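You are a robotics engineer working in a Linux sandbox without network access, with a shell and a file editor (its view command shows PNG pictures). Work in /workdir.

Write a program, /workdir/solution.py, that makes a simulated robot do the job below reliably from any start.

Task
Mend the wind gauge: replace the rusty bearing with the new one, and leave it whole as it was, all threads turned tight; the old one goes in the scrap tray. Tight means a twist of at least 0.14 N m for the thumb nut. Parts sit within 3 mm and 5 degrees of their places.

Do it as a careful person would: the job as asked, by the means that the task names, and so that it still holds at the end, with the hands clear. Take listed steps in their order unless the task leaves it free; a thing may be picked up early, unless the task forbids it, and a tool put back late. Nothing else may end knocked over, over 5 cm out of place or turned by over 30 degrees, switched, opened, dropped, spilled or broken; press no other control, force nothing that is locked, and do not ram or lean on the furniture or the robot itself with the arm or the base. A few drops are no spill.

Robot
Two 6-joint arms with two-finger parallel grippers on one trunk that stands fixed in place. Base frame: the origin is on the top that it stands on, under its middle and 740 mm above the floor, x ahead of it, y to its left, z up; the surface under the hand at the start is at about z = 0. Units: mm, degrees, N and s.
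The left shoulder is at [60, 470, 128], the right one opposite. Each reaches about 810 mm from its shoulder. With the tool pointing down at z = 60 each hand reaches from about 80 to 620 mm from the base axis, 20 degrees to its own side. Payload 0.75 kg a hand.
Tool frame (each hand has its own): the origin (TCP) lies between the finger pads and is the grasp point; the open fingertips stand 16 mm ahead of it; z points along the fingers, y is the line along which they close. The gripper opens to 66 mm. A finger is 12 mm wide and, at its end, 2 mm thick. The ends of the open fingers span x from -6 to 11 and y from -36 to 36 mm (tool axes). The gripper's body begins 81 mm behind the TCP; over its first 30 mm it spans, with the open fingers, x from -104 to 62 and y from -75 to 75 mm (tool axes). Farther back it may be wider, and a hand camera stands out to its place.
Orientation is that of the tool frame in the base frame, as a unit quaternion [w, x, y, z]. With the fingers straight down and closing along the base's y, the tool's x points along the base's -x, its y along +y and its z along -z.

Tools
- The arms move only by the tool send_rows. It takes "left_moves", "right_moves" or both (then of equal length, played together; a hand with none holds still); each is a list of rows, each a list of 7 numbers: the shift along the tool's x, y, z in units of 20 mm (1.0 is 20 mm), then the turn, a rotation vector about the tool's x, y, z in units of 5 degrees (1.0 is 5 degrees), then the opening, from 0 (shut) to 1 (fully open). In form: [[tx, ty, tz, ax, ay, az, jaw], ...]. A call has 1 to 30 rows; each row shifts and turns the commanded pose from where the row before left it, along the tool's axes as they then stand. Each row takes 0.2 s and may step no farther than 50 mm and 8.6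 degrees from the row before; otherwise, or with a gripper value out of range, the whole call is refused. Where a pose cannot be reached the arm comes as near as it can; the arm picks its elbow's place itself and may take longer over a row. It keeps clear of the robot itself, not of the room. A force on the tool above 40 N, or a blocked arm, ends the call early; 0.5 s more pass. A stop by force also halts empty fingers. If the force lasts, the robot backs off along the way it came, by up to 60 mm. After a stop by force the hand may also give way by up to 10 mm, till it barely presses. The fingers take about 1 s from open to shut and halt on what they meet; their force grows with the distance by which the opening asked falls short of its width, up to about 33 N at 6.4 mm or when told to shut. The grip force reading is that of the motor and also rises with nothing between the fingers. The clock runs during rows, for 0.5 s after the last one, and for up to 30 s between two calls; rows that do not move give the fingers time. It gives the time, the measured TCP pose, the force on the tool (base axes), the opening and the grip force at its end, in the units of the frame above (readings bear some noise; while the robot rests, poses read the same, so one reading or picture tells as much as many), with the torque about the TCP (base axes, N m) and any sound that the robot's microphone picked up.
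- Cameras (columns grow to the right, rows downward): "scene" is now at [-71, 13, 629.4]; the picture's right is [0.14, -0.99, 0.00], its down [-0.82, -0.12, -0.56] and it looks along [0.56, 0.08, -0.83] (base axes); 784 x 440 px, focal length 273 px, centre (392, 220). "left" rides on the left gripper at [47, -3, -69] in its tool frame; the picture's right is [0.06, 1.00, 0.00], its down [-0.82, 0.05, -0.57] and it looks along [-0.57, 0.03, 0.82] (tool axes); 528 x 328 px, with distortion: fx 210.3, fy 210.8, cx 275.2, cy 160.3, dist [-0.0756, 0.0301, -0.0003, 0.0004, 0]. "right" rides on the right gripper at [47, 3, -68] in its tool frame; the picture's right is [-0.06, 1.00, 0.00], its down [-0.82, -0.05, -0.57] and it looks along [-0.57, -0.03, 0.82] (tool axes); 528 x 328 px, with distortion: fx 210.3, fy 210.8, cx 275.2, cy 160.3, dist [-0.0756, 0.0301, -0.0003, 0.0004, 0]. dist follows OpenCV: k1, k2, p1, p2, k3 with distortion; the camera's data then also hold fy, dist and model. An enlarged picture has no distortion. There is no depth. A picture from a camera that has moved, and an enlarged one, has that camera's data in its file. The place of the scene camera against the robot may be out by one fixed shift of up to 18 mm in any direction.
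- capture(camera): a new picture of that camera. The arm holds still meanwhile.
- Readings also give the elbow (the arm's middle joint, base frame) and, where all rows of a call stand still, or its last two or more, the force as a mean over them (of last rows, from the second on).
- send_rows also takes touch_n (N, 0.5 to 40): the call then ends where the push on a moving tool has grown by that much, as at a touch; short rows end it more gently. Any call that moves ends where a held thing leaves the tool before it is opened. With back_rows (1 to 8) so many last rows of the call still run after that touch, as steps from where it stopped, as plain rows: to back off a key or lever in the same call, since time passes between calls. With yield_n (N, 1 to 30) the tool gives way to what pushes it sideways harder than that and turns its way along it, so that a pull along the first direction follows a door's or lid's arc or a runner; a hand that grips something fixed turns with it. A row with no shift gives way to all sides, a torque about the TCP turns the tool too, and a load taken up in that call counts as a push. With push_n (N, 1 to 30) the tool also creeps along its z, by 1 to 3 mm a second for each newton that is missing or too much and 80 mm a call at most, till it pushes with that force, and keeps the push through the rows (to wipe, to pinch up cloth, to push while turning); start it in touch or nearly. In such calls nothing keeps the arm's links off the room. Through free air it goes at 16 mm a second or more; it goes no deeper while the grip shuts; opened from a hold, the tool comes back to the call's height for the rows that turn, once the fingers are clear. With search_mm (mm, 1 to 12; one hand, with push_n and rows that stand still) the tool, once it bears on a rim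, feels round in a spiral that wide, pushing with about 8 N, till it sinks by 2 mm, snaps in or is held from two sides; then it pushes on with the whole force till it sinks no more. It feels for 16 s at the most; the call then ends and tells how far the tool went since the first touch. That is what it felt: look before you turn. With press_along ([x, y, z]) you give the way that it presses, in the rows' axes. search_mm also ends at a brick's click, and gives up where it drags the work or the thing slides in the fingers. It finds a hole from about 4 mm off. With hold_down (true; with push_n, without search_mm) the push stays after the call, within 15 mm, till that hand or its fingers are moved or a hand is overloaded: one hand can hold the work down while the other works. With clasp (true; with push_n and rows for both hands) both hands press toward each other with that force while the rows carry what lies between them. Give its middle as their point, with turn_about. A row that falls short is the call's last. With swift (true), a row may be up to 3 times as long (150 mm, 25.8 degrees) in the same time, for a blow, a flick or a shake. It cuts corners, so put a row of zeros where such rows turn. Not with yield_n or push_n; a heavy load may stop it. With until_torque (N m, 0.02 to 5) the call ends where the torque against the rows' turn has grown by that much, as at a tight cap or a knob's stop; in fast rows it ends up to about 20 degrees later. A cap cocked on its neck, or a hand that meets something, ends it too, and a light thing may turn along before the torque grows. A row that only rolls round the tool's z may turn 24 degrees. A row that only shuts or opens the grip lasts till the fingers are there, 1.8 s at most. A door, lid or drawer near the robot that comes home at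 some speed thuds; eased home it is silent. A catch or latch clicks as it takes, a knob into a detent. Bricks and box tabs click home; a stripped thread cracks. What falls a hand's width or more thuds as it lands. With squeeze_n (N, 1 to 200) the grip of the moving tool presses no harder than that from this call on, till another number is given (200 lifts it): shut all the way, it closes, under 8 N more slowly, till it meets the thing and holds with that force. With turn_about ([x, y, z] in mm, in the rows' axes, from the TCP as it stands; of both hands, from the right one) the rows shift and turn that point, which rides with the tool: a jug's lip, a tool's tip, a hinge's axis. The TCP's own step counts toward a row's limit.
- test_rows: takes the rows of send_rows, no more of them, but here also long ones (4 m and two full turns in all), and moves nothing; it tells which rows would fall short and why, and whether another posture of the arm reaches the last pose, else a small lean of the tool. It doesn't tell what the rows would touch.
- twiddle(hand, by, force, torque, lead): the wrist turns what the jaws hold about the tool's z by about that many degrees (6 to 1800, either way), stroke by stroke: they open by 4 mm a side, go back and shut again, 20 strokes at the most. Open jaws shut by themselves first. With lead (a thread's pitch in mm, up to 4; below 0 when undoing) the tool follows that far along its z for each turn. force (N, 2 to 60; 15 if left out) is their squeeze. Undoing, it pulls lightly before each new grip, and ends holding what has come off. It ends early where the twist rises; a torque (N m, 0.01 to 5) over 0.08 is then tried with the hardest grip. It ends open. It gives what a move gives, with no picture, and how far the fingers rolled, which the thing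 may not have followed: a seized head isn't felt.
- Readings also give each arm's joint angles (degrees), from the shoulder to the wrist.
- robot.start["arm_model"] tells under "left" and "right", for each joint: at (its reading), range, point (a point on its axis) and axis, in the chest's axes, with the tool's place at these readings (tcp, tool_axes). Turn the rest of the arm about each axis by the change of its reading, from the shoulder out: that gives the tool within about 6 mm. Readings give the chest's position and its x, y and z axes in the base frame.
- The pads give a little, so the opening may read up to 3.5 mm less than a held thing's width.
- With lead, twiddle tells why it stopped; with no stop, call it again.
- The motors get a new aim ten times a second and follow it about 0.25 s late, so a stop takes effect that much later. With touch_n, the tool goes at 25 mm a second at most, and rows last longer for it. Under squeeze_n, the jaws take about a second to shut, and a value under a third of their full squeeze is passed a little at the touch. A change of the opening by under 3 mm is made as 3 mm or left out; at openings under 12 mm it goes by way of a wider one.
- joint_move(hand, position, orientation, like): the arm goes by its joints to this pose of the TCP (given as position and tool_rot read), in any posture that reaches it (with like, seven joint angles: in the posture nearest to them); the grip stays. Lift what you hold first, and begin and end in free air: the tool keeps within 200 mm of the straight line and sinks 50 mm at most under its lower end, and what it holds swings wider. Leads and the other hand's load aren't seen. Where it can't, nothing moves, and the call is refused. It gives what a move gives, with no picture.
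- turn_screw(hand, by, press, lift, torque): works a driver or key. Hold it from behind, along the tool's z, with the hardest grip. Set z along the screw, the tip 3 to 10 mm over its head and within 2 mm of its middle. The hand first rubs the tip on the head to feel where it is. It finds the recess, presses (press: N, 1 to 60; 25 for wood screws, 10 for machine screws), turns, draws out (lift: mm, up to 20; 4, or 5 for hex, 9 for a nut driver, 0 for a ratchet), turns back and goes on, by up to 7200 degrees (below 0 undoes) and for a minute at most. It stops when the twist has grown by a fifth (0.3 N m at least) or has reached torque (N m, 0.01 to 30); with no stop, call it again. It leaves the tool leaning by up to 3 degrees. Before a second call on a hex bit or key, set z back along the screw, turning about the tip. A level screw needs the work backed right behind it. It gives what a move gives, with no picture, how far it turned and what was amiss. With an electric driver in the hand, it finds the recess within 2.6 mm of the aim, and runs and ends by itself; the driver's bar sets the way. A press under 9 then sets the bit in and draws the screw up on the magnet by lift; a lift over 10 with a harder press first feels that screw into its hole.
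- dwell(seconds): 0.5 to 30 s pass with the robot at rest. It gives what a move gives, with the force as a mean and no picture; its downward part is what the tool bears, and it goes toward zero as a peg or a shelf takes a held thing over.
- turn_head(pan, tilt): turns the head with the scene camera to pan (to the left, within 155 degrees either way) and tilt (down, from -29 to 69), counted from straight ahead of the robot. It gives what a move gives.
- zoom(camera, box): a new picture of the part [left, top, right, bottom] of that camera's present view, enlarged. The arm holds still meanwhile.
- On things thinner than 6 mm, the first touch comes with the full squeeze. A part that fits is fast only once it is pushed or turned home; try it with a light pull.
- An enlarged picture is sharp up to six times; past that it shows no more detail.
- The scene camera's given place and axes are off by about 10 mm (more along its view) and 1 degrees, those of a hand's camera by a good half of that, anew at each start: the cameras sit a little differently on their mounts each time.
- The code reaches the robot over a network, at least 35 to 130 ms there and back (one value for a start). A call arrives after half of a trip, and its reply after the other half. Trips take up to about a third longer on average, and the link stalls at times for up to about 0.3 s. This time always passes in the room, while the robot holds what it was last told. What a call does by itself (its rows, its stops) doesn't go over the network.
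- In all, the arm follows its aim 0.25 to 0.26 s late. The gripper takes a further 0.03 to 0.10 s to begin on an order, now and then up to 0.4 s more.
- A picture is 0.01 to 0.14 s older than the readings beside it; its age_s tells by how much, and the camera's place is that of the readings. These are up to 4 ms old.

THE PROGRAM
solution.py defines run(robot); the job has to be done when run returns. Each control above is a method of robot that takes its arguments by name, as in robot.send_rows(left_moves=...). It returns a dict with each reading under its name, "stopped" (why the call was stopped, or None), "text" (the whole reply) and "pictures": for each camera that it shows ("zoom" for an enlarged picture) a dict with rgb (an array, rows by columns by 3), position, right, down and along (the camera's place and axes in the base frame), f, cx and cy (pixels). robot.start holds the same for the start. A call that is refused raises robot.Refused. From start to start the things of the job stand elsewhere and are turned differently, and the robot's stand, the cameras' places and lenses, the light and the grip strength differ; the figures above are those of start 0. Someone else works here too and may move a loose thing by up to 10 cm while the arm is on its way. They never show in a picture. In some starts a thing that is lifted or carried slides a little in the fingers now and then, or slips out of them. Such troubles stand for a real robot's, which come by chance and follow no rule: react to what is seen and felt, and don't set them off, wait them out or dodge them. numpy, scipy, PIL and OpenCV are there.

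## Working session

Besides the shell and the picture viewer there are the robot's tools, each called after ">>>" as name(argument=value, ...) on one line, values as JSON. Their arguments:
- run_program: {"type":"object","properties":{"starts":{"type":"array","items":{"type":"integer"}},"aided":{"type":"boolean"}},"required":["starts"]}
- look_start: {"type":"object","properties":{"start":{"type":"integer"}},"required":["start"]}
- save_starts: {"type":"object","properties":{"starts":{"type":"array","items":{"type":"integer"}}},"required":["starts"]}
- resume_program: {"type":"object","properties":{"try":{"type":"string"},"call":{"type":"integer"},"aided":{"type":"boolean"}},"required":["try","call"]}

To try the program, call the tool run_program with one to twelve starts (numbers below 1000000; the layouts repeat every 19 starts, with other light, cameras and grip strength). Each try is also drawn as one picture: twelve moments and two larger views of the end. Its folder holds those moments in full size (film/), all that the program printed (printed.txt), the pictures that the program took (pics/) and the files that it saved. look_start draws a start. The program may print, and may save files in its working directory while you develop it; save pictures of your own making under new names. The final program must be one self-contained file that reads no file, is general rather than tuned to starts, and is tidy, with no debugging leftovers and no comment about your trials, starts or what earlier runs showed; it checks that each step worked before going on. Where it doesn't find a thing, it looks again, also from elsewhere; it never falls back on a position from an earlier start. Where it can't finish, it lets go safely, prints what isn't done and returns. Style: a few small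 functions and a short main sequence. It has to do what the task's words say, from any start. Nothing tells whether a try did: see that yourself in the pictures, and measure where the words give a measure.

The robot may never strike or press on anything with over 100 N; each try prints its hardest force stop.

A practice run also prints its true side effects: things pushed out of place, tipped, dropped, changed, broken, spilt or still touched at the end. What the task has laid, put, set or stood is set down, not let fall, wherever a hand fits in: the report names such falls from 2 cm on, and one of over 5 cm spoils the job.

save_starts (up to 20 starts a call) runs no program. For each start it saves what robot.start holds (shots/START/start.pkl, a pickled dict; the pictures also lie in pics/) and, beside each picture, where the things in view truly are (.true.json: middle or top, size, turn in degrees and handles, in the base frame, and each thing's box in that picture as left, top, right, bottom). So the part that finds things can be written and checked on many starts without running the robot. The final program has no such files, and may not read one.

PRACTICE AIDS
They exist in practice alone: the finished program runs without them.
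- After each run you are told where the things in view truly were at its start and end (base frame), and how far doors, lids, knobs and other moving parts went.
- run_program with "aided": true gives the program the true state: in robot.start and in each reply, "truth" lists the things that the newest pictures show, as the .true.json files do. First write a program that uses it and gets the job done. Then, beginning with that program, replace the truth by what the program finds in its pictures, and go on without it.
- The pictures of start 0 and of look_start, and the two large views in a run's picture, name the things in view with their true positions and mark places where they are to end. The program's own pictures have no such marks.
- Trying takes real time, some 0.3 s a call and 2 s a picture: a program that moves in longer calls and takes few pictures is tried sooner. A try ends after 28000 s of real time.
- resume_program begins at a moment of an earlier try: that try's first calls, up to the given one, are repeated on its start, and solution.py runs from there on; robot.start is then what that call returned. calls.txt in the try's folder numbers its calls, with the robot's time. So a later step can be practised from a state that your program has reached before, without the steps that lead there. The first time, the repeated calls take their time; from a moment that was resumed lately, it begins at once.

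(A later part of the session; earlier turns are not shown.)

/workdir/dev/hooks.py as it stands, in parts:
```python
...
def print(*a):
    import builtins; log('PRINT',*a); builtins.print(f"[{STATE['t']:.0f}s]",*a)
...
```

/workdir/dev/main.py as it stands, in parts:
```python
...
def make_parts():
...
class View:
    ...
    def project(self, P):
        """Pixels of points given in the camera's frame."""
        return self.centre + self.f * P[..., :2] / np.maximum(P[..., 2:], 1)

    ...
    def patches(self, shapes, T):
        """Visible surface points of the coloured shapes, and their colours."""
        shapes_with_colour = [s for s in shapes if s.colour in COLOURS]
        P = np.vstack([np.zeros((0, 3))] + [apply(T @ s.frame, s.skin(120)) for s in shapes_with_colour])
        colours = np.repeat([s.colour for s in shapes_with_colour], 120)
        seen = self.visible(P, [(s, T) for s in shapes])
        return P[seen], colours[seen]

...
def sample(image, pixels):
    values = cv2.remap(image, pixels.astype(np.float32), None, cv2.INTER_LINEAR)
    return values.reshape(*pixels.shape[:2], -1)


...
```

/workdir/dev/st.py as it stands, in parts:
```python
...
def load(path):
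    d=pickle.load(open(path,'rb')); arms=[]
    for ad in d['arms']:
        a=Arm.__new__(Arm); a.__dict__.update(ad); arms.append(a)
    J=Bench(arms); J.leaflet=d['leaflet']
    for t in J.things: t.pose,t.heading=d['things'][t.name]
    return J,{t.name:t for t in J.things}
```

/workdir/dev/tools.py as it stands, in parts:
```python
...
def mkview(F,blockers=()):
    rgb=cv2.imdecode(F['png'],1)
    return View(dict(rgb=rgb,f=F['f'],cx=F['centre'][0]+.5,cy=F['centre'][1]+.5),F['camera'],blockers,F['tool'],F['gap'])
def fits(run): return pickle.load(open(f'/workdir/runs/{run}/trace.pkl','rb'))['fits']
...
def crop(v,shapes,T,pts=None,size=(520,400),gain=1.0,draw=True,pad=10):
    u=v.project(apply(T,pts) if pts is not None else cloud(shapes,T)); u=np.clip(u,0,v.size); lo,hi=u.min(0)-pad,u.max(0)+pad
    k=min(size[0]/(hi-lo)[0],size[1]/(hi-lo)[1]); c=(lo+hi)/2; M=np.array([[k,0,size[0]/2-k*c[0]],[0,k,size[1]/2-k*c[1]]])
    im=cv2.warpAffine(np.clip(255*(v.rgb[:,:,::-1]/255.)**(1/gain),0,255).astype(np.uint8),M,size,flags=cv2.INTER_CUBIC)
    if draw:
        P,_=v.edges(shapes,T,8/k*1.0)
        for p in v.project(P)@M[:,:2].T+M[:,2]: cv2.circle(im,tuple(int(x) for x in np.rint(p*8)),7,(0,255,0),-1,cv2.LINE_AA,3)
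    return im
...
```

```bash
cd /workdir && awk '/==== new bearing/{f=1} f' runs/026_start2005/log.txt | cut -c1-170 | head -90; cat dev/st.py
```

```text
[524s c305] ==== new bearing home
[524s c307] plan right tilt 115 [233.41 -28.75  16.87] -> [286.5  -96.06  17.5 ] shunned 0 rest 90->90 cpu 2.2
[524s c307] > reach_for right new bearing
[529s c308]   move r [ 55.6 238.  230.  114.6  29.8  -1.4] miss [ 0.46 -0.64 -1.27] 0.2deg F [ 0.7 -1.2 -4.9] o59.7 
[533s c309]   move r [ 68.6 475.9 230.   21.9  25.    0. ] miss [ 1.35  0.58 -1.12] 0.3deg F [-3.7 -9.  -4.3] o59.7 
[535s c310]   move r [ 68.6 475.9  77.9  21.9  25.    0. ] miss [-0.46  1.12 -0.59] 0.6deg F [1.  0.5 2.9] o59.7 
[535s c311]   fit111 steel+seal q=0.19 c=1.00 d=[-0.33 -4.38 -1.97  2.37 -0.   -0.  ] |z|=0.9
[535s c311] PRINT Starting over: the new bearing isn't where it was.
[535s c311] > recover new bearing 
[535s c311] > free_hand right
[538s c312]   move r [ 68.7 476.7 230.   21.5  24.8   0.6] miss [ 1.75 -0.06 -4.55] 0.6deg F [-0.2 -0.3 -5.2] o59.7 
[546s c314] > free_hand left
[546s c314] > locate new bearing 
[546s c316]   fit112 steel+seal q=0.23 c=0.45 d=[-0.76  0.11 -3.32  0.   -0.   -0.  ] |z|=2.0
[546s c316]   fit113 steel+seal q=0.08 c=0.07 d=[ 0.27  0.12  1.66  0.   -0.    0.  ] |z|=0.9
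[546s c316]   fit114 steel+seal q=0.09 c=0.07 d=[-0.03 -0.03 -0.19  0.   -0.    0.  ] |z|=0.1
[546s c316]   fit115 steel+seal q=0.07 c=0.07 d=[-0.27 -0.02 -1.54  0.   -0.    0.  ] |z|=0.9
[546s c317]   fit116 steel+seal q=0.07 c=0.44 d=[ 3.01  1.16  0.12  0.   -0.   -0.  ] |z|=0.5
[546s c317]   fit117 steel+seal q=0.24 c=1.00 d=[-0.3  -0.46  8.33  7.68  0.   -0.  ] |z|=1.5
[546s c317]   fit118 steel+seal q=0.08 c=1.00 d=[  0.34   8.6   -3.68 -11.83   0.     0.  ] |z|=1.7
[546s c317]   fit119 steel+seal q=0.09 c=1.00 d=[ 0.62 15.96 -1.73  6.66 -0.    0.  ] |z|=2.7
[546s c317]   fit120 steel+seal q=0.16 c=0.82 d=[ -0.78 -18.87  -7.71 -11.45   0.     0.  ] |z|=3.5
[546s c317]   fit121 steel+seal q=0.18 c=0.86 d=[ -0.48   4.93 -15.49  14.59  -0.    -0.  ] |z|=2.8
[546s c317]   fit122 steel+seal q=0.17 c=0.75 d=[-0.1  27.65  4.14 16.65 -0.   -0.  ] |z|=4.7
[546s c317]   fit123 steel+seal q=0.12 c=1.00 d=[  0.06  -2.65  -0.85 -60.99   0.    -0.  ] |z|=3.1
[546s c317]   fit124 steel+seal q=0.24 c=1.00 d=[ -0.54  15.17   0.19 -18.64  -0.     0.  ] |z|=2.7
[546s c318]   fit125 steel+seal q=0.08 c=0.42 d=[-1.31 -9.57 -0.22  0.   -0.    0.  ] |z|=1.6
[546s c318]   fit126 steel+seal q=0.27 c=1.00 d=[-0.07 -5.62  6.71 12.89  0.   -0.  ] |z|=1.6
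[546s c318]   fit127 steel+seal q=0.11 c=1.00 d=[ 0.34  8.76 -4.06 -4.45  0.    0.  ] |z|=1.6
[546s c318]   fit128 steel+seal q=0.05 c=1.00 d=[  0.31   8.16   8.52 -17.48  -0.     0.  ] |z|=2.2
[546s c318]   fit129 steel+seal q=0.19 c=0.74 d=[ -0.67  -1.61 -19.15 -20.21   0.     0.  ] |z|=3.4
[546s c318]   fit130 steel+seal q=0.16 c=0.78 d=[  0.29  23.44 -10.3   14.19  -0.    -0.  ] |z|=4.3
[546s c318]   fit131 steel+seal q=0.11 c=0.38 d=[  0.2    4.61  10.9  -19.68  -0.     0.  ] |z|=2.2
[546s c318]   fit132 steel+seal q=0.19 c=1.00 d=[ -0.11   1.27   5.8  -53.37   0.     0.  ] |z|=2.8
[546s c318]   fit133 steel+seal q=0.35 c=1.00 d=[-0.47  5.53 11.22 -5.26 -0.    0.  ] |z|=2.1
[546s c319]   fit134 steel+seal q=0.15 c=0.38 d=[-5.43 -3.85 -0.3   0.   -0.    0.  ] |z|=1.1
[546s c319]   fit135 steel+seal q=0.15 c=1.00 d=[ 0.18 15.9  -3.28  1.93  0.   -0.  ] |z|=2.7
[546s c319]   fit136 steel+seal q=0.20 c=1.00 d=[  1.09  20.3   -1.82 -21.58   0.     0.  ] |z|=3.6
[546s c319]   fit137 steel+seal q=0.19 c=0.72 d=[  0.3    6.27 -15.2   -1.79  -0.     0.  ] |z|=2.7
[546s c319]   fit138 steel+seal q=0.14 c=0.81 d=[ -0.2    5.19 -12.75  11.56   0.     0.  ] |z|=2.4
[546s c319]   fit139 steel+seal q=0.15 c=0.46 d=[ 0.54 12.74 -2.1  44.79 -0.   -0.  ] |z|=3.1
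[546s c319]   fit140 steel+seal q=0.09 c=0.77 d=[  0.43  -8.44  10.01 -46.49  -0.    -0.  ] |z|=3.2
[546s c319]   fit141 steel+seal q=0.42 c=1.00 d=[  1.05 -22.74   9.24  -5.92   0.    -0.  ] |z|=4.1
[546s c319]   fit142 steel+seal q=0.37 c=1.00 d=[-0.51  5.35  0.67 10.96 -0.   -0.  ] |z|=1.1
[546s c320]   fit143 steel+seal q=0.18 c=0.36 d=[ 4.24 13.09  0.11  0.   -0.    0.  ] |z|=2.3
[546s c320]   fit144 steel+seal q=0.10 c=1.00 d=[  0.42 -10.7   -7.65   8.36   0.    -0.  ] |z|=2.2
[546s c320]   fit145 steel+seal q=0.33 c=1.00 d=[ -0.05   7.08   7.07 -18.35   0.     0.  ] |z|=1.9
[546s c320]   fit146 steel+seal q=0.10 c=0.13 d=[ -0.15  -3.68 -10.2    7.92  -0.     0.  ] |z|=1.9
[546s c320]   fit147 steel+seal q=0.20 c=0.95 d=[  0.18   1.18 -15.93  56.5    0.    -0.  ] |z|=3.9
[546s c320]   fit148 steel+seal q=0.13 c=0.40 d=[ 0.15 -3.4   3.71  8.58  0.   -0.  ] |z|=0.9
[546s c320]   fit149 steel+seal q=0.31 c=0.82 d=[  0.11  -5.77 -10.94 -15.31   0.    -0.  ] |z|=2.2
[546s c320]   fit150 steel+seal q=0.32 c=0.74 d=[-0.7  13.51 -6.73 22.34 -0.   -0.  ] |z|=2.8
[546s c320]   fit151 steel+seal q=0.07 c=1.00 d=[  0.42 -13.37   2.96  11.95  -0.     0.  ] |z|=2.4
[546s c321]   fit152 steel+seal q=0.17 c=0.23 d=[ 3.9   4.21  0.05  0.   -0.   -0.  ] |z|=1.0
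[546s c321]   fit153 steel+seal q=0.18 c=1.00 d=[-0.35 13.78 17.55  4.02  0.   -0.  ] |z|=3.7
[546s c321]   fit154 steel+seal q=0.28 c=0.21 d=[  0.07   2.23  -4.04 -16.49   0.     0.  ] |z|=1.1
[546s c321]   fit155 steel+seal q=0.58 c=0.17 d=[ -0.2   -0.4  -18.8   -1.16  -0.     0.  ] |z|=3.1
[546s c321]   fit156 steel+seal q=0.39 c=0.30 d=[-0.02  3.98 -0.56 35.14  0.   -0.  ] |z|=1.9
[546s c321]   fit157 steel+seal q=0.10 c=0.22 d=[ 0.03 -6.92 -1.08 -6.16 -0.    0.  ] |z|=1.2
[546s c321]   fit158 steel+seal q=0.35 c=0.21 d=[  0.16  -9.61   6.13 -10.77  -0.    -0.  ] |z|=2.0
[546s c321]   fit159 steel+seal q=0.40 c=1.00 d=[-0.03 -8.79  3.41 -7.73  0.   -0.  ] |z|=1.6
[546s c321]   fit160 steel+seal q=0.33 c=1.00 d=[-0.19  9.13  7.66 25.71 -0.   -0.  ] |z|=2.4
[546s c321] > locate tray
[546s c323]   fit161 red q=0.30 c=0.63 d=[  2.21   9.13  -0.22  -0.    -0.   -10.17] |z|=2.0
[546s c324]   fit162 red q=0.56 c=0.77 d=[-0.37  7.23 -1.98 -0.   -0.   -0.11] |z|=1.6
[546s c326] plan right tilt 45 [235.26 -14.24  26.45] -> [ 350. -120.    0.] shunned 2 rest 90->0 cpu 1.3
[546s c326] > reach_for right new bearing
[585s c327]   move r [  67.9  470.8  230.  -152.   -45.    -0. ] miss [ 2.53 -1.39 -3.94] 0.4deg F [6.1 6.9 1.2] o59.7 
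[586s c328]   move r [  67.9  470.8   82.5 -152.   -45.    -0. ] miss [-0.26 -0.91  2.63] 0.7deg F [1.7 0.9 3.9] o59.7 
[586s c329]   fit163 steel+seal q=0.30 c=0.84 d=[ 0.22  0.16  3.35  6.23  0.   -0.  ] |z|=1.2
[586s c329] PRINT Starting over: the new bearing isn't where it was.
[586s c329] > recover new bearing 
[586s c329] > free_hand right
[590s c330]   move r [  67.9  469.9  230.  -152.5  -45.4    0. ] miss [-1.52  1.44 -1.51] 0.1deg F [ 0.1 -0.5 -5.7] o59.7 
[603s c333] > free_hand left
[603s c333] > locate new bearing 
[603s c335]   fit164 steel+seal q=0.23 c=0.44 d=[-0.7   0.12 -3.13  0.   -0.    0.  ] |z|=1.9
[603s c335]   fit165 steel+seal q=0.09 c=0.07 d=[ 0.28  0.11  1.75  0.   -0.   -0.  ] |z|=1.0
[603s c335]   fit166 steel+seal q=0.09 c=0.07 d=[-0.03 -0.12 -0.31  0.   -0.    0.  ] |z|=0.2
[603s c335]   fit167 steel+seal q=0.07 c=0.07 d=[-0.27 -0.06 -1.6   0.   -0.   -0.  ] |z|=0.9
[603s c336]   fit168 steel+seal q=0.09 c=0.43 d=[ 3.28 -2.45  0.09  0.   -0.   -0.  ] |z|=0.7
[603s c336]   fit169 steel+seal q=0.25 c=1.00 d=[-0.19 -3.96  8.98  6.69  0.   -0.  ] |z|=1.7
[603s c336]   fit170 steel+seal q=0.07 c=1.00 d=[  0.39   5.18  -7.07 -11.05   0.    -0.  ] |z|=1.6
[603s c336]   fit171 steel+seal q=0.10 c=1.00 d=[ 0.53 15.27  0.33 10.94  0.    0.  ] |z|=2.6
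[603s c336]   fit172 steel+seal q=0.19 c=0.84 d=[ -0.79 -15.   -12.12 -12.64   0.     0.  ] |z|=3.3
[603s c336]   fit173 steel+seal q=0.16 c=0.86 d=[ -0.41   9.99 -15.72  14.73  -0.    -0.  ] |z|=3.2
[603s c336]   fit174 steel+seal q=0.14 c=0.40 d=[ -0.05   2.07   1.28 -33.47  -0.     0.  ] |z|=1.7
[603s c336]   fit175 steel+seal q=0.13 c=1.00 d=[  0.06  -0.04  -1.52 -60.3    0.    -0.  ] |z|=3.0
[603s c336]   fit176 steel+seal q=0.25 c=1.00 d=[ -0.73  19.33   2.23 -12.06  -0.    -0.  ] |z|=3.3
[603s c337]   fit177 steel+seal q=0.08 c=0.42 d=[-1.15 -9.25 -0.21  0.   -0.   -0.  ] |z|=1.6
import sys,pickle,os; os.environ['OMP_NUM_THREADS']='1'; sys.path.insert(0,'/workdir/dev')
from main import *
np.set_printoptions(precision=1,suppress=True,linewidth=200)
def load(path):
    d=pickle.load(open(path,'rb')); arms=[]
    for ad in d['arms']:
        a=Arm.__new__(Arm); a.__dict__.update(ad); arms.append(a)
    J=Bench(arms); J.leaflet=d['leaflet']
    for t in J.things: t.pose,t.heading=d['things'][t.name]
    return J,{t.name:t for t in J.things}
```

```bash
cd /workdir && head -120 runs/026_start2005/log.txt | grep -E "fit|locate" | cut -c1-130 | tail -95; cat dev/mont.py; cat dev/tools.py
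```

```text
[13s c8]   fit0 blue+white+steel+rust+orange+b q=0.76 c=0.81 d=[-0.54 -0.16  5.58 -0.67 -0.14  0.  ] |z|=0.7
[13s c9] > locate vane
[13s c11]   fit1 orange+brass q=0.74 c=0.77 d=[-0.01 -0.3  -0.21  0.    0.   -0.14] |z|=0.4
[13s c11] > locate rotor
[13s c13]   fit2 black q=0.84 c=0.76 d=[ 0.3  -0.05  0.34 -0.   -0.    0.42] |z|=0.5
[26s c15]   fit3 None q=0.93 c=1.00 d=[ 1.37  0.24 -7.27  0.05  0.34  0.13] |z|=1.4
[26s c16]   fit4 blue+white+steel+rust+orange+b q=0.79 c=0.73 d=[-20.09  -5.35  -1.76   0.14   3.95  -0.77] |z|=1.9
[32s c18]   fit5 blue+white+steel+rust+orange+b q=0.78 c=0.83 d=[-1.74 -0.69  0.22  0.03  0.27  0.95] |z|=1.0
[38s c20]   fit6 blue+white+steel+rust+orange+b q=0.74 c=0.69 d=[-1.54  1.65  0.97  0.14 -0.06 -0.88] |z|=1.2
[43s c22]   fit7 blue+white+steel+rust+orange+b q=0.83 c=0.77 d=[ 0.92 -0.09  0.13 -0.04 -0.12  0.21] |z|=0.6
[52s c24] > locate tray
[52s c26]   fit8 red q=0.56 c=0.78 d=[-2.11  5.76 -1.96 -0.   -0.   -0.06] |z|=1.4
[59s c28]   fit9 None q=0.98 c=1.00 d=[ 4.44 -1.03 -8.08  0.21 -0.08 -0.35] |z|=1.5
[59s c29]   fit10 blue+white+steel+rust+orange+b q=0.77 c=0.70 d=[-24.95   2.82  -0.01  -0.52   1.33  -0.81] |z|=1.1
[64s c31]   fit11 blue+white+steel+rust+orange+b q=0.80 c=0.62 d=[-1.41 -0.6   0.93 -0.52  0.37 -1.04] |z|=1.6
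[71s c33]   fit12 blue+white+steel+rust+orange+b q=0.82 c=0.77 d=[-0.22 -1.6   0.97 -0.22  0.11 -0.08] |z|=1.3
[76s c35]   fit13 blue+white+steel+rust+orange+b q=0.79 c=0.73 d=[ 2.32 -0.13  0.93  0.08 -0.52 -0.65] |z|=2.1
[76s c36]   fit14 orange+brass q=0.77 c=0.78 d=[0.15 0.2  0.23 0.   0.   0.04] |z|=0.5
[76s c37]   fit15 black q=0.80 c=0.71 d=[-0.73 -1.01  0.45  0.   -0.    0.2 ] |z|=1.9
[76s c37] > locate new bearing
[76s c39]   fit16 steel+seal q=0.08 c=0.43 d=[ 2.97  0.66  0.11  0.   -0.   -0.  ] |z|=0.5
[76s c39]   fit17 steel+seal q=0.25 c=1.00 d=[-0.32  2.03  8.79  6.55  0.   -0.  ] |z|=1.5
[76s c39]   fit18 steel+seal q=0.08 c=1.00 d=[  0.4    8.41  -5.05 -16.18   0.     0.  ] |z|=1.8
[76s c39]   fit19 steel+seal q=0.09 c=1.00 d=[ 0.62 15.94 -1.73  6.15  0.    0.  ] |z|=2.7
[76s c39]   fit20 steel+seal q=0.17 c=0.82 d=[ -0.83 -19.28  -7.63 -12.38   0.     0.  ] |z|=3.5
[76s c39]   fit21 steel+seal q=0.18 c=0.84 d=[ -0.48   4.82 -15.32  16.74  -0.    -0.  ] |z|=2.8
[76s c39]   fit22 steel+seal q=0.18 c=0.71 d=[-0.16 22.3  -0.5  21.13 -0.   -0.  ] |z|=3.9
[76s c39]   fit23 steel+seal q=0.16 c=1.00 d=[  0.05  -1.6   -0.79 -64.04   0.    -0.  ] |z|=3.2
[76s c39]   fit24 steel+seal q=0.26 c=1.00 d=[ -0.64  17.17  -0.71 -16.02  -0.     0.  ] |z|=3.0
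[76s c40]   fit25 steel+seal q=0.08 c=0.40 d=[-1.54 -9.92 -0.22  0.   -0.   -0.  ] |z|=1.7
[76s c40]   fit26 steel+seal q=0.29 c=1.00 d=[-0.02 -5.57  6.82 13.42  0.   -0.  ] |z|=1.6
[76s c40]   fit27 steel+seal q=0.10 c=1.00 d=[ 0.33  8.74 -4.03 -4.54  0.   -0.  ] |z|=1.6
[76s c40]   fit28 steel+seal q=0.05 c=1.00 d=[  0.28   8.19   9.1  -15.08  -0.     0.  ] |z|=2.2
[76s c40]   fit29 steel+seal q=0.22 c=0.71 d=[ -0.6   -2.82 -18.91 -19.92   0.     0.  ] |z|=3.4
[76s c40]   fit30 steel+seal q=0.17 c=0.75 d=[  0.31  23.66 -10.27  14.37  -0.     0.  ] |z|=4.4
[76s c40]   fit31 steel+seal q=0.12 c=0.36 d=[  0.16   4.06   8.45 -16.16  -0.    -0.  ] |z|=1.8
[76s c40]   fit32 steel+seal q=0.19 c=1.00 d=[ -0.23   1.9    5.8  -51.84   0.    -0.  ] |z|=2.8
[76s c40]   fit33 steel+seal q=0.33 c=1.00 d=[-0.48  5.42 11.33 -5.55 -0.    0.  ] |z|=2.1
[76s c41]   fit34 steel+seal q=0.09 c=0.32 d=[ 0.85  2.24  0.03  0.   -0.   -0.  ] |z|=0.4
[76s c41]   fit35 steel+seal q=0.07 c=1.00 d=[  0.53  -8.06 -11.68   1.17  -0.    -0.  ] |z|=2.4
[76s c41]   fit36 steel+seal q=0.32 c=1.00 d=[ 0.1   8.71  5.92 -7.95  0.   -0.  ] |z|=1.8
[76s c41]   fit37 steel+seal q=0.11 c=0.14 d=[ -0.27  -5.89 -10.46   8.6    0.     0.  ] |z|=2.1
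[76s c41]   fit38 steel+seal q=0.13 c=1.00 d=[  0.2    1.65 -13.57  58.37   0.    -0.  ] |z|=3.7
[76s c41]   fit39 steel+seal q=0.14 c=0.44 d=[ 0.02 -6.05  0.45 -2.87 -0.    0.  ] |z|=1.0
[76s c41]   fit40 steel+seal q=0.29 c=0.83 d=[  0.05  -5.58 -11.03 -15.38  -0.    -0.  ] |z|=2.2
[76s c41]   fit41 steel+seal q=0.35 c=0.57 d=[-0.53  9.76 -7.61 21.66 -0.   -0.  ] |z|=2.3
[76s c41]   fit42 steel+seal q=0.06 c=1.00 d=[  0.28 -10.61   7.63  20.69  -0.     0.  ] |z|=2.4
[76s c42]   fit43 steel+seal q=0.17 c=0.23 d=[ 4.02  4.19  0.05  0.   -0.   -0.  ] |z|=1.0
[76s c42]   fit44 steel+seal q=0.25 c=1.00 d=[-0.67 12.61 31.27  0.08  0.   -0.  ] |z|=5.6
[76s c42]   fit45 steel+seal q=0.37 c=0.35 d=[ -0.06   0.43 -15.64 -23.19   0.     0.  ] |z|=2.9
[76s c42]   fit46 steel+seal q=0.57 c=0.17 d=[ -0.21  -0.3  -18.8   -1.21  -0.     0.  ] |z|=3.1
[76s c42]   fit47 steel+seal q=0.38 c=0.29 d=[ 0.09  4.52 -0.31 35.52  0.   -0.  ] |z|=1.9
[76s c42]   fit48 steel+seal q=0.10 c=0.22 d=[ 0.02 -4.59 -0.67  0.66 -0.   -0.  ] |z|=0.8
[76s c42]   fit49 steel+seal q=0.40 c=0.18 d=[  0.12  -6.8    5.45 -16.65  -0.    -0.  ] |z|=1.7
[76s c42]   fit50 steel+seal q=0.37 c=1.00 d=[-0.13 -2.17  2.49 -8.97  0.   -0.  ] |z|=0.7
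[76s c42]   fit51 steel+seal q=0.30 c=1.00 d=[-0.14  9.01  7.51 25.69 -0.   -0.  ] |z|=2.3
[76s c43]   fit52 steel+seal q=0.14 c=0.31 d=[ 4.58 -6.18  0.29  0.   -0.    0.  ] |z|=1.3
[76s c43]   fit53 steel+seal q=0.19 c=1.00 d=[-0.72 -4.87 13.76 14.39  0.   -0.  ] |z|=2.6
[76s c43]   fit54 steel+seal q=0.33 c=1.00 d=[ -1.15 -13.12  12.95  22.42   0.    -0.  ] |z|=3.3
[76s c43]   fit55 steel+seal q=0.54 c=0.52 d=[ 0.63 12.59  2.25 -0.51 -0.    0.  ] |z|=2.2
[76s c43]   fit56 steel+seal q=0.11 c=0.83 d=[ 0.28  7.61 -7.26 28.91  0.    0.  ] |z|=2.3
[76s c43]   fit57 steel+seal q=0.18 c=0.47 d=[ 0.34  7.33 -0.29 54.8  -0.   -0.  ] |z|=3.0
[76s c43]   fit58 steel+seal q=0.06 c=0.10 d=[  0.03   0.33  13.41 -37.17  -0.     0.  ] |z|=2.9
[76s c43]   fit59 steel+seal q=0.50 c=0.93 d=[  0.61 -12.04  -2.25  -1.06  -0.    -0.  ] |z|=2.1
[76s c43]   fit60 steel+seal q=0.47 c=1.00 d=[-0.43  9.18  0.4  31.75 -0.   -0.  ] |z|=2.2
[108s c47]   fit61 blue+white+steel+rust+orange+b q=0.75 c=0.71 d=[-0.18  0.89 -0.03  0.12  0.05 -0.01] |z|=0.8
[108s c48]   fit62 red q=0.61 c=0.73 d=[-0.18  0.19 -0.05  0.    0.   -0.  ] |z|=0.4
import sys,glob
from PIL import Image, ImageDraw
# usage: mont.py cols scale files...
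cols=int(sys.argv[1]); sc=float(sys.argv[2]); fs=sys.argv[3:]
ims=[Image.open(f).convert('RGB') for f in fs]
ims=[i.resize((int(i.width*sc),int(i.height*sc)),Image.LANCZOS) for i in ims]
w=max(i.width for i in ims); h=max(i.height for i in ims)
W=Image.new('RGB',(w*cols,h*((len(ims)+cols-1)//cols)))
for j,(i,f) in enumerate(zip(ims,fs)):
    ImageDraw.Draw(i).text((3,3),f.split('/')[-1],fill=(0,255,0)); W.paste(i,((j%cols)*w,(j//cols)*h))
W.save('/workdir/pics/m.png')
import sys,pickle,os; sys.path.insert(0,'/workdir/dev')
import main
from main import *
np.set_printoptions(precision=2,suppress=True,linewidth=200)
def tw(A,B):
    x=twist_between(A,B); return np.r_[x[:3],np.degrees(x[3:])]
def mkview(F,blockers=()):
    rgb=cv2.imdecode(F['png'],1)
    return View(dict(rgb=rgb,f=F['f'],cx=F['centre'][0]+.5,cy=F['centre'][1]+.5),F['camera'],blockers,F['tool'],F['gap'])
def fits(run): return pickle.load(open(f'/workdir/runs/{run}/trace.pkl','rb'))['fits']
def refine(v,shapes,T,S):
    s=main.search; main.search=lambda v,sh,T,S:np.zeros(S.shape[1])
    try: return Fit(v,shapes,T,S)
    finally: main.search=s
def crop(v,shapes,T,pts=None,size=(520,400),gain=1.0,draw=True,pad=10):
    u=v.project(apply(T,pts) if pts is not None else cloud(shapes,T)); u=np.clip(u,0,v.size); lo,hi=u.min(0)-pad,u.max(0)+pad
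    k=min(size[0]/(hi-lo)[0],size[1]/(hi-lo)[1]); c=(lo+hi)/2; M=np.array([[k,0,size[0]/2-k*c[0]],[0,k,size[1]/2-k*c[1]]])
    im=cv2.warpAffine(np.clip(255*(v.rgb[:,:,::-1]/255.)**(1/gain),0,255).astype(np.uint8),M,size,flags=cv2.INTER_CUBIC)
    if draw:
        P,_=v.edges(shapes,T,8/k*1.0)
        for p in v.project(P)@M[:,:2].T+M[:,2]: cv2.circle(im,tuple(int(x) for x in np.rint(p*8)),7,(0,255,0),-1,cv2.LINE_AA,3)
    return im
def rectify(v,T,xr,zr,k=14,gain=1.):
    "picture on the upright plane through T's z axis that faces the camera"
    eye=inv(T)[:3,3]; a=np.array([-eye[1],eye[0],0])/norm(eye[:2])
    x,z=np.meshgrid(np.arange(*xr,1/k),np.arange(zr[1],zr[0],-1/k))
    im=cv2.remap(v.rgb[:,:,::-1].copy(),v.project(apply(T,x[...,None]*a+z[...,None]*[0,0,1])).astype(np.float32),None,cv2.INTER_CUBIC)
    im=(255*(im/255.)**(1/gain)).astype(np.uint8)
    for zz in range(int(zr[0]),int(zr[1]),2): y=int((zr[1]-zz)*k); cv2.line(im,(0,y),(12,y),(0,255,0)); cv2.putText(im,str(zz),(14,y+4),0,0.35,(0,255,0))
    for xx in range(int(xr[0]),int(xr[1])): y=int((xx-xr[0])*k); cv2.line(im,(y,0),(y,12 if xx%5==0 else 5),(0,255,0))
    return im
```

View /workdir/runs/026_start2005/film.png

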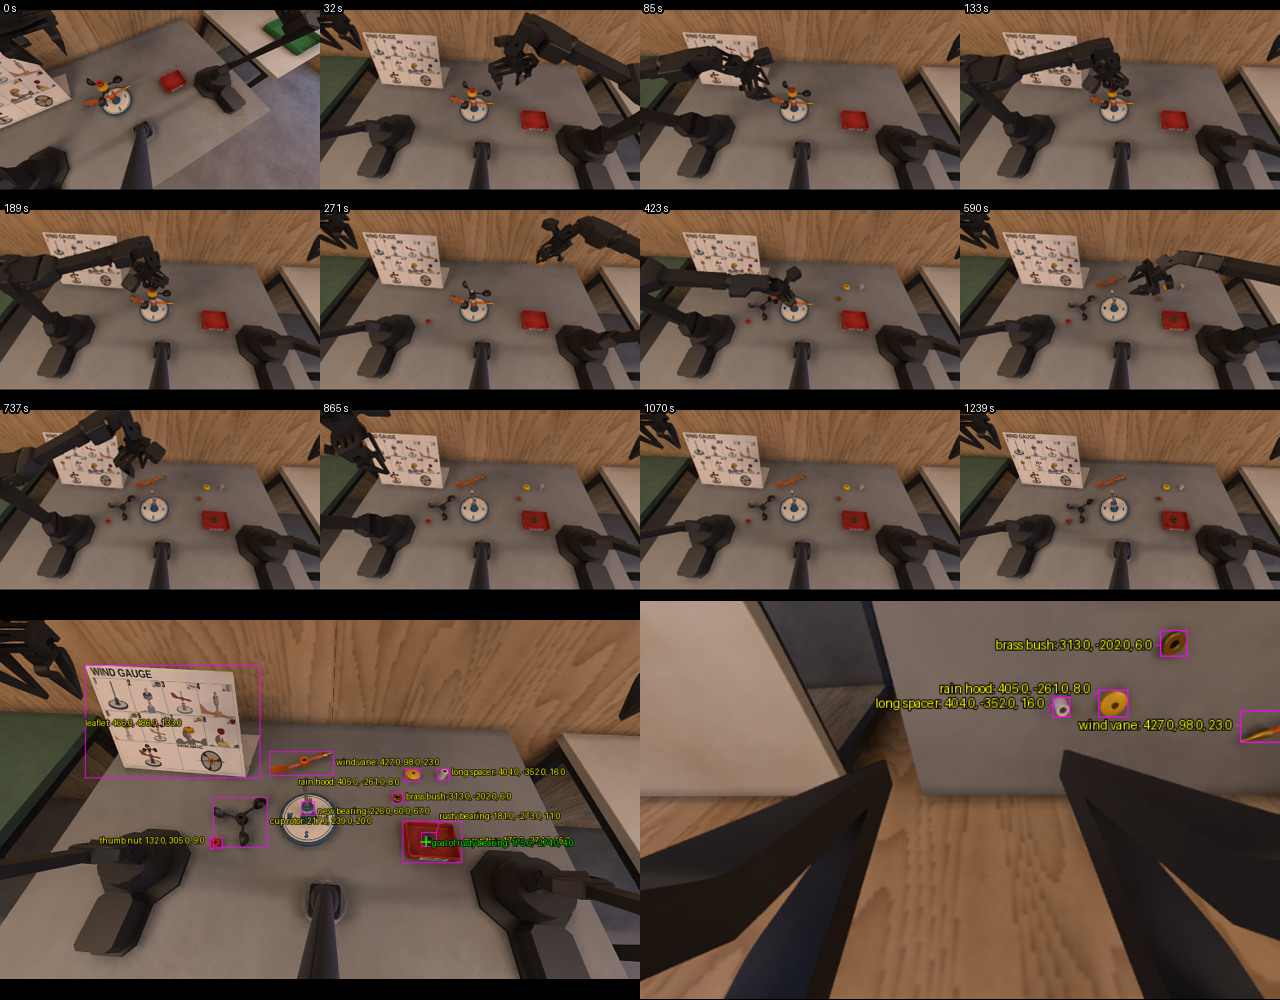

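```bash
cd /workdir && ls runs/026_start2005/pics | head -60 | tr '\n' ' '; grep -B3 -E "c42[1-3]\]|c44[0-4]\]|c49[6-9]\]|c500\]|c58[7-9]\]|c59[0-3]\]" runs/026_start2005/log.txt | grep -E "fit" | cut -c1-130
```

```text
000_left.json 000_left.png 000_right.json 000_right.png 000_scene.json 000_scene.png 002_scene.json 002_scene.png 009_zoom.json 009_zoom.png 010_zoom.json 010_zoom.png 011_zoom.json 011_zoom.png 012_zoom.json 012_zoom.png 013_zoom.json 013_zoom.png 014_zoom.json 014_zoom.png 016_zoom.json 016_zoom.png 019_zoom.json 019_zoom.png 020_zoom.json 020_zoom.png 022_zoom.json 022_zoom.png 026_zoom.json 026_zoom.png 029_zoom.json 029_zoom.png 033_zoom.json 033_zoom.png 034_zoom.json 034_zoom.png 037_zoom.json 037_zoom.png 038_zoom.json 038_zoom.png 041_zoom.json 041_zoom.png 044_zoom.json 044_zoom.png 046_zoom.json 046_zoom.png 048_zoom.json 048_zoom.png 049_zoom.json 049_zoom.png 050_zoom.json 050_zoom.png 051_zoom.json 051_zoom.png 052_zoom.json 052_zoom.png 054_zoom.json 054_zoom.png 055_zoom.json 055_zoom.png [801s c418]   fit382 red q=0.55 c=0.87 d=[ 0.5   4.77 -0.59 -0.    0.   10.46] |z|=1.6
[809s c423]   fit383 steel+seal q=0.28 c=0.06 d=[ 8.96 -4.95  0.77  0.   -0.    0.  ] |z|=1.7
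[826s c435]   fit416 red q=0.60 c=0.77 d=[  1.04   7.44  -1.71   0.     0.   -10.16] |z|=2.0
[855s c442]   fit417 steel+seal q=0.46 c=0.30 d=[-4.21  4.13  0.42 -0.   -0.   -0.  ] |z|=1.0
[857s c444]   fit418 steel+seal q=0.47 c=0.08 d=[-0.2  -0.36 -0.07  0.    0.   -0.  ] |z|=0.2
[972s c493]   fit502 red q=0.57 c=0.88 d=[ 0.25  5.03 -1.01  0.   -0.   10.5 ] |z|=1.6
[979s c498]   fit503 steel+seal q=0.54 c=0.23 d=[-4.55  4.01  0.55 -0.   -0.   -0.  ] |z|=1.0
[981s c500]   fit504 steel+seal q=0.48 c=0.08 d=[-0.03 -0.2   0.35 -0.    0.   -0.  ] |z|=0.2
[1146s c584]   fit724 red q=0.25 c=0.30 d=[-11.29   2.89   1.87  -0.     0.    11.86] |z|=2.6
[1187s c589]   fit725 steel+seal q=0.60 c=0.80 d=[-2.29 -2.17 -0.36 -0.   -0.   -0.  ] |z|=0.6
[1189s c591]   fit726 steel+seal q=0.59 c=0.84 d=[-0.61 -0.06 -0.04 -0.    0.   -0.  ] |z|=0.3
```

```bash
cd /workdir && cat > dev/t17.py <<'EOF'
from tools import *
F=fits('026_start2005'); P={p.name:p for p in make_parts()}; sh=P['new bearing'].shapes
ims=[]
for k in (383,417,418,503,504,725):
    f=F[k]; v=mkview(f); ims.append(crop(v,sh,f['pose'],size=(400,300),draw=False,pad=40))
    pts,col=v.patches(sh,f['pose']); t=sample(v.tint,v.project(pts)[None])[0]; print(k,len(t),np.median(t,0),t.std(0), np.median(sample(v.image,v.project(pts)[None])[0],0))
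for k in (383,417,418):
    f=F[k]; v=mkview(f); ims.append(cv2.resize(v.rgb[:,:,::-1],(400,300)))
cv2.imwrite('/workdir/pics/m.png',np.vstack([np.hstack(ims[i:i+3]) for i in (0,3,6)]))
EOF
cd dev && python3 t17.py; python3 - <<'EOF'
import json,glob
for f in sorted(glob.glob('/workdir/runs/026_start2005/pics/*zoom.json'))[16:24]:
    d=json.load(open(f)); print(f[-14:], d.get('f'), d.get('position'))
EOF
```

```text
383 70 [ 0.01  0.03 -0.94] [0.07 0.11 0.25] [27.84 20.86 16.62]
417 71 [ 0.03 -0.01 -0.9 ] [0.11 0.13 0.27] [30.06 23.8  19.47]
418 67 [ 0.01  0.01 -0.82] [0.02 0.03 0.2 ] [32.16 27.45 23.76]
503 71 [ 0.02 -0.   -0.87] [0.09 0.12 0.27] [31.43 25.3  21.9 ]
504 67 [ 0.    0.01 -0.79] [0.03 0.03 0.2 ] [34.21 28.6  25.93]
725 71 [-0.26  0.41 -0.38] [0.17 0.16 0.58] [35.02 46.02 62.79]
/041_zoom.json 364.4 [272.4, 158.3, 348.1]
/044_zoom.json 386.1 [136.5, 176.5, 341.2]
/046_zoom.json 366.1 [159.2, 213.8, 285.3]
/048_zoom.json 490.5 [159.2, 214.0, 285.2]
/049_zoom.json 403.8 [159.2, 214.1, 285.2]
/050_zoom.json 358.1 [-75.3, 5.8, 624.4]
/051_zoom.json 1723.4 [-75.3, 5.8, 624.4]
/052_zoom.json 1723.4 [-75.3, 5.8, 624.4]
```

View /workdir/pics/m.png

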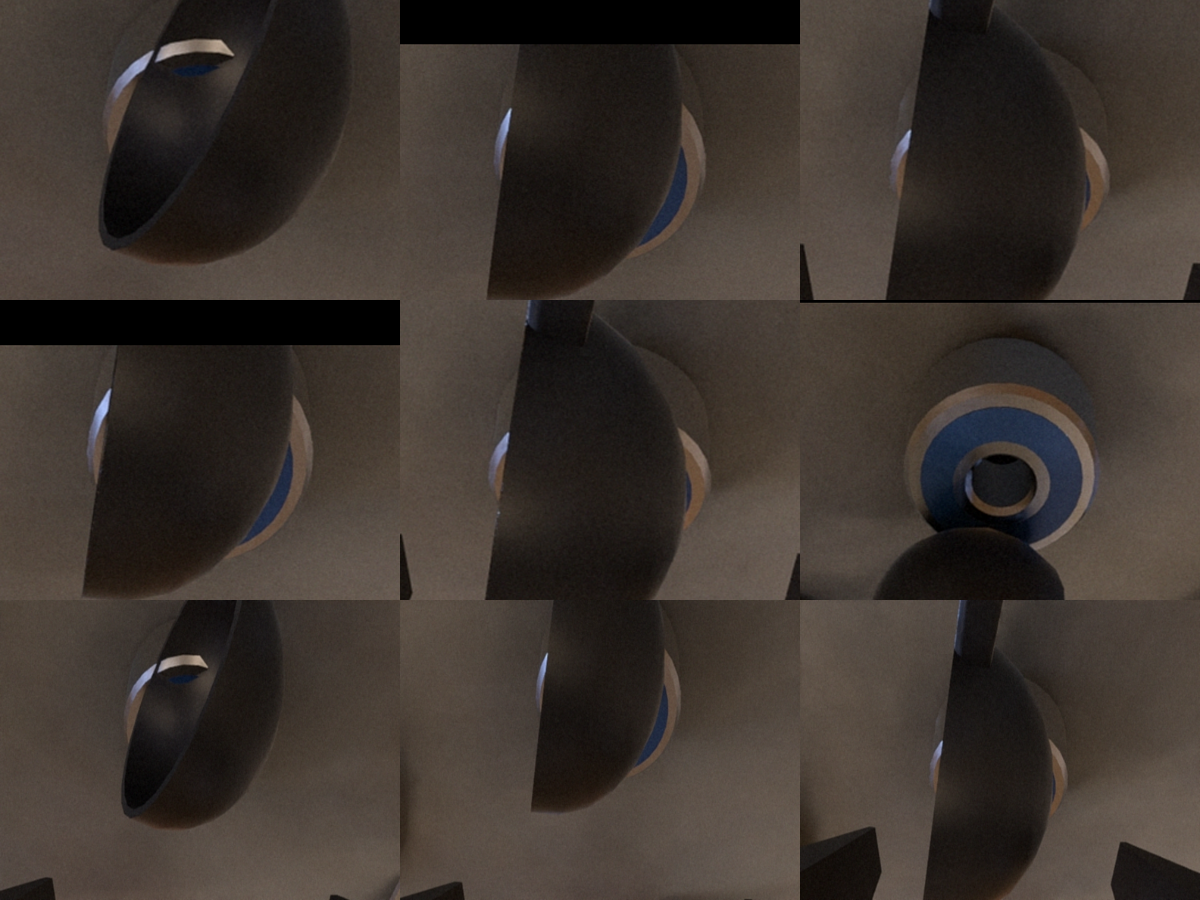

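```bash
cd /workdir && python3 dev/mont.py 2 0.8 runs/026_start2005/pics/050_zoom.png runs/026_start2005/fit055.jpg runs/026_start2005/fit046.jpg runs/026_start2005/fit016.jpg
```

```text
(no output)
```

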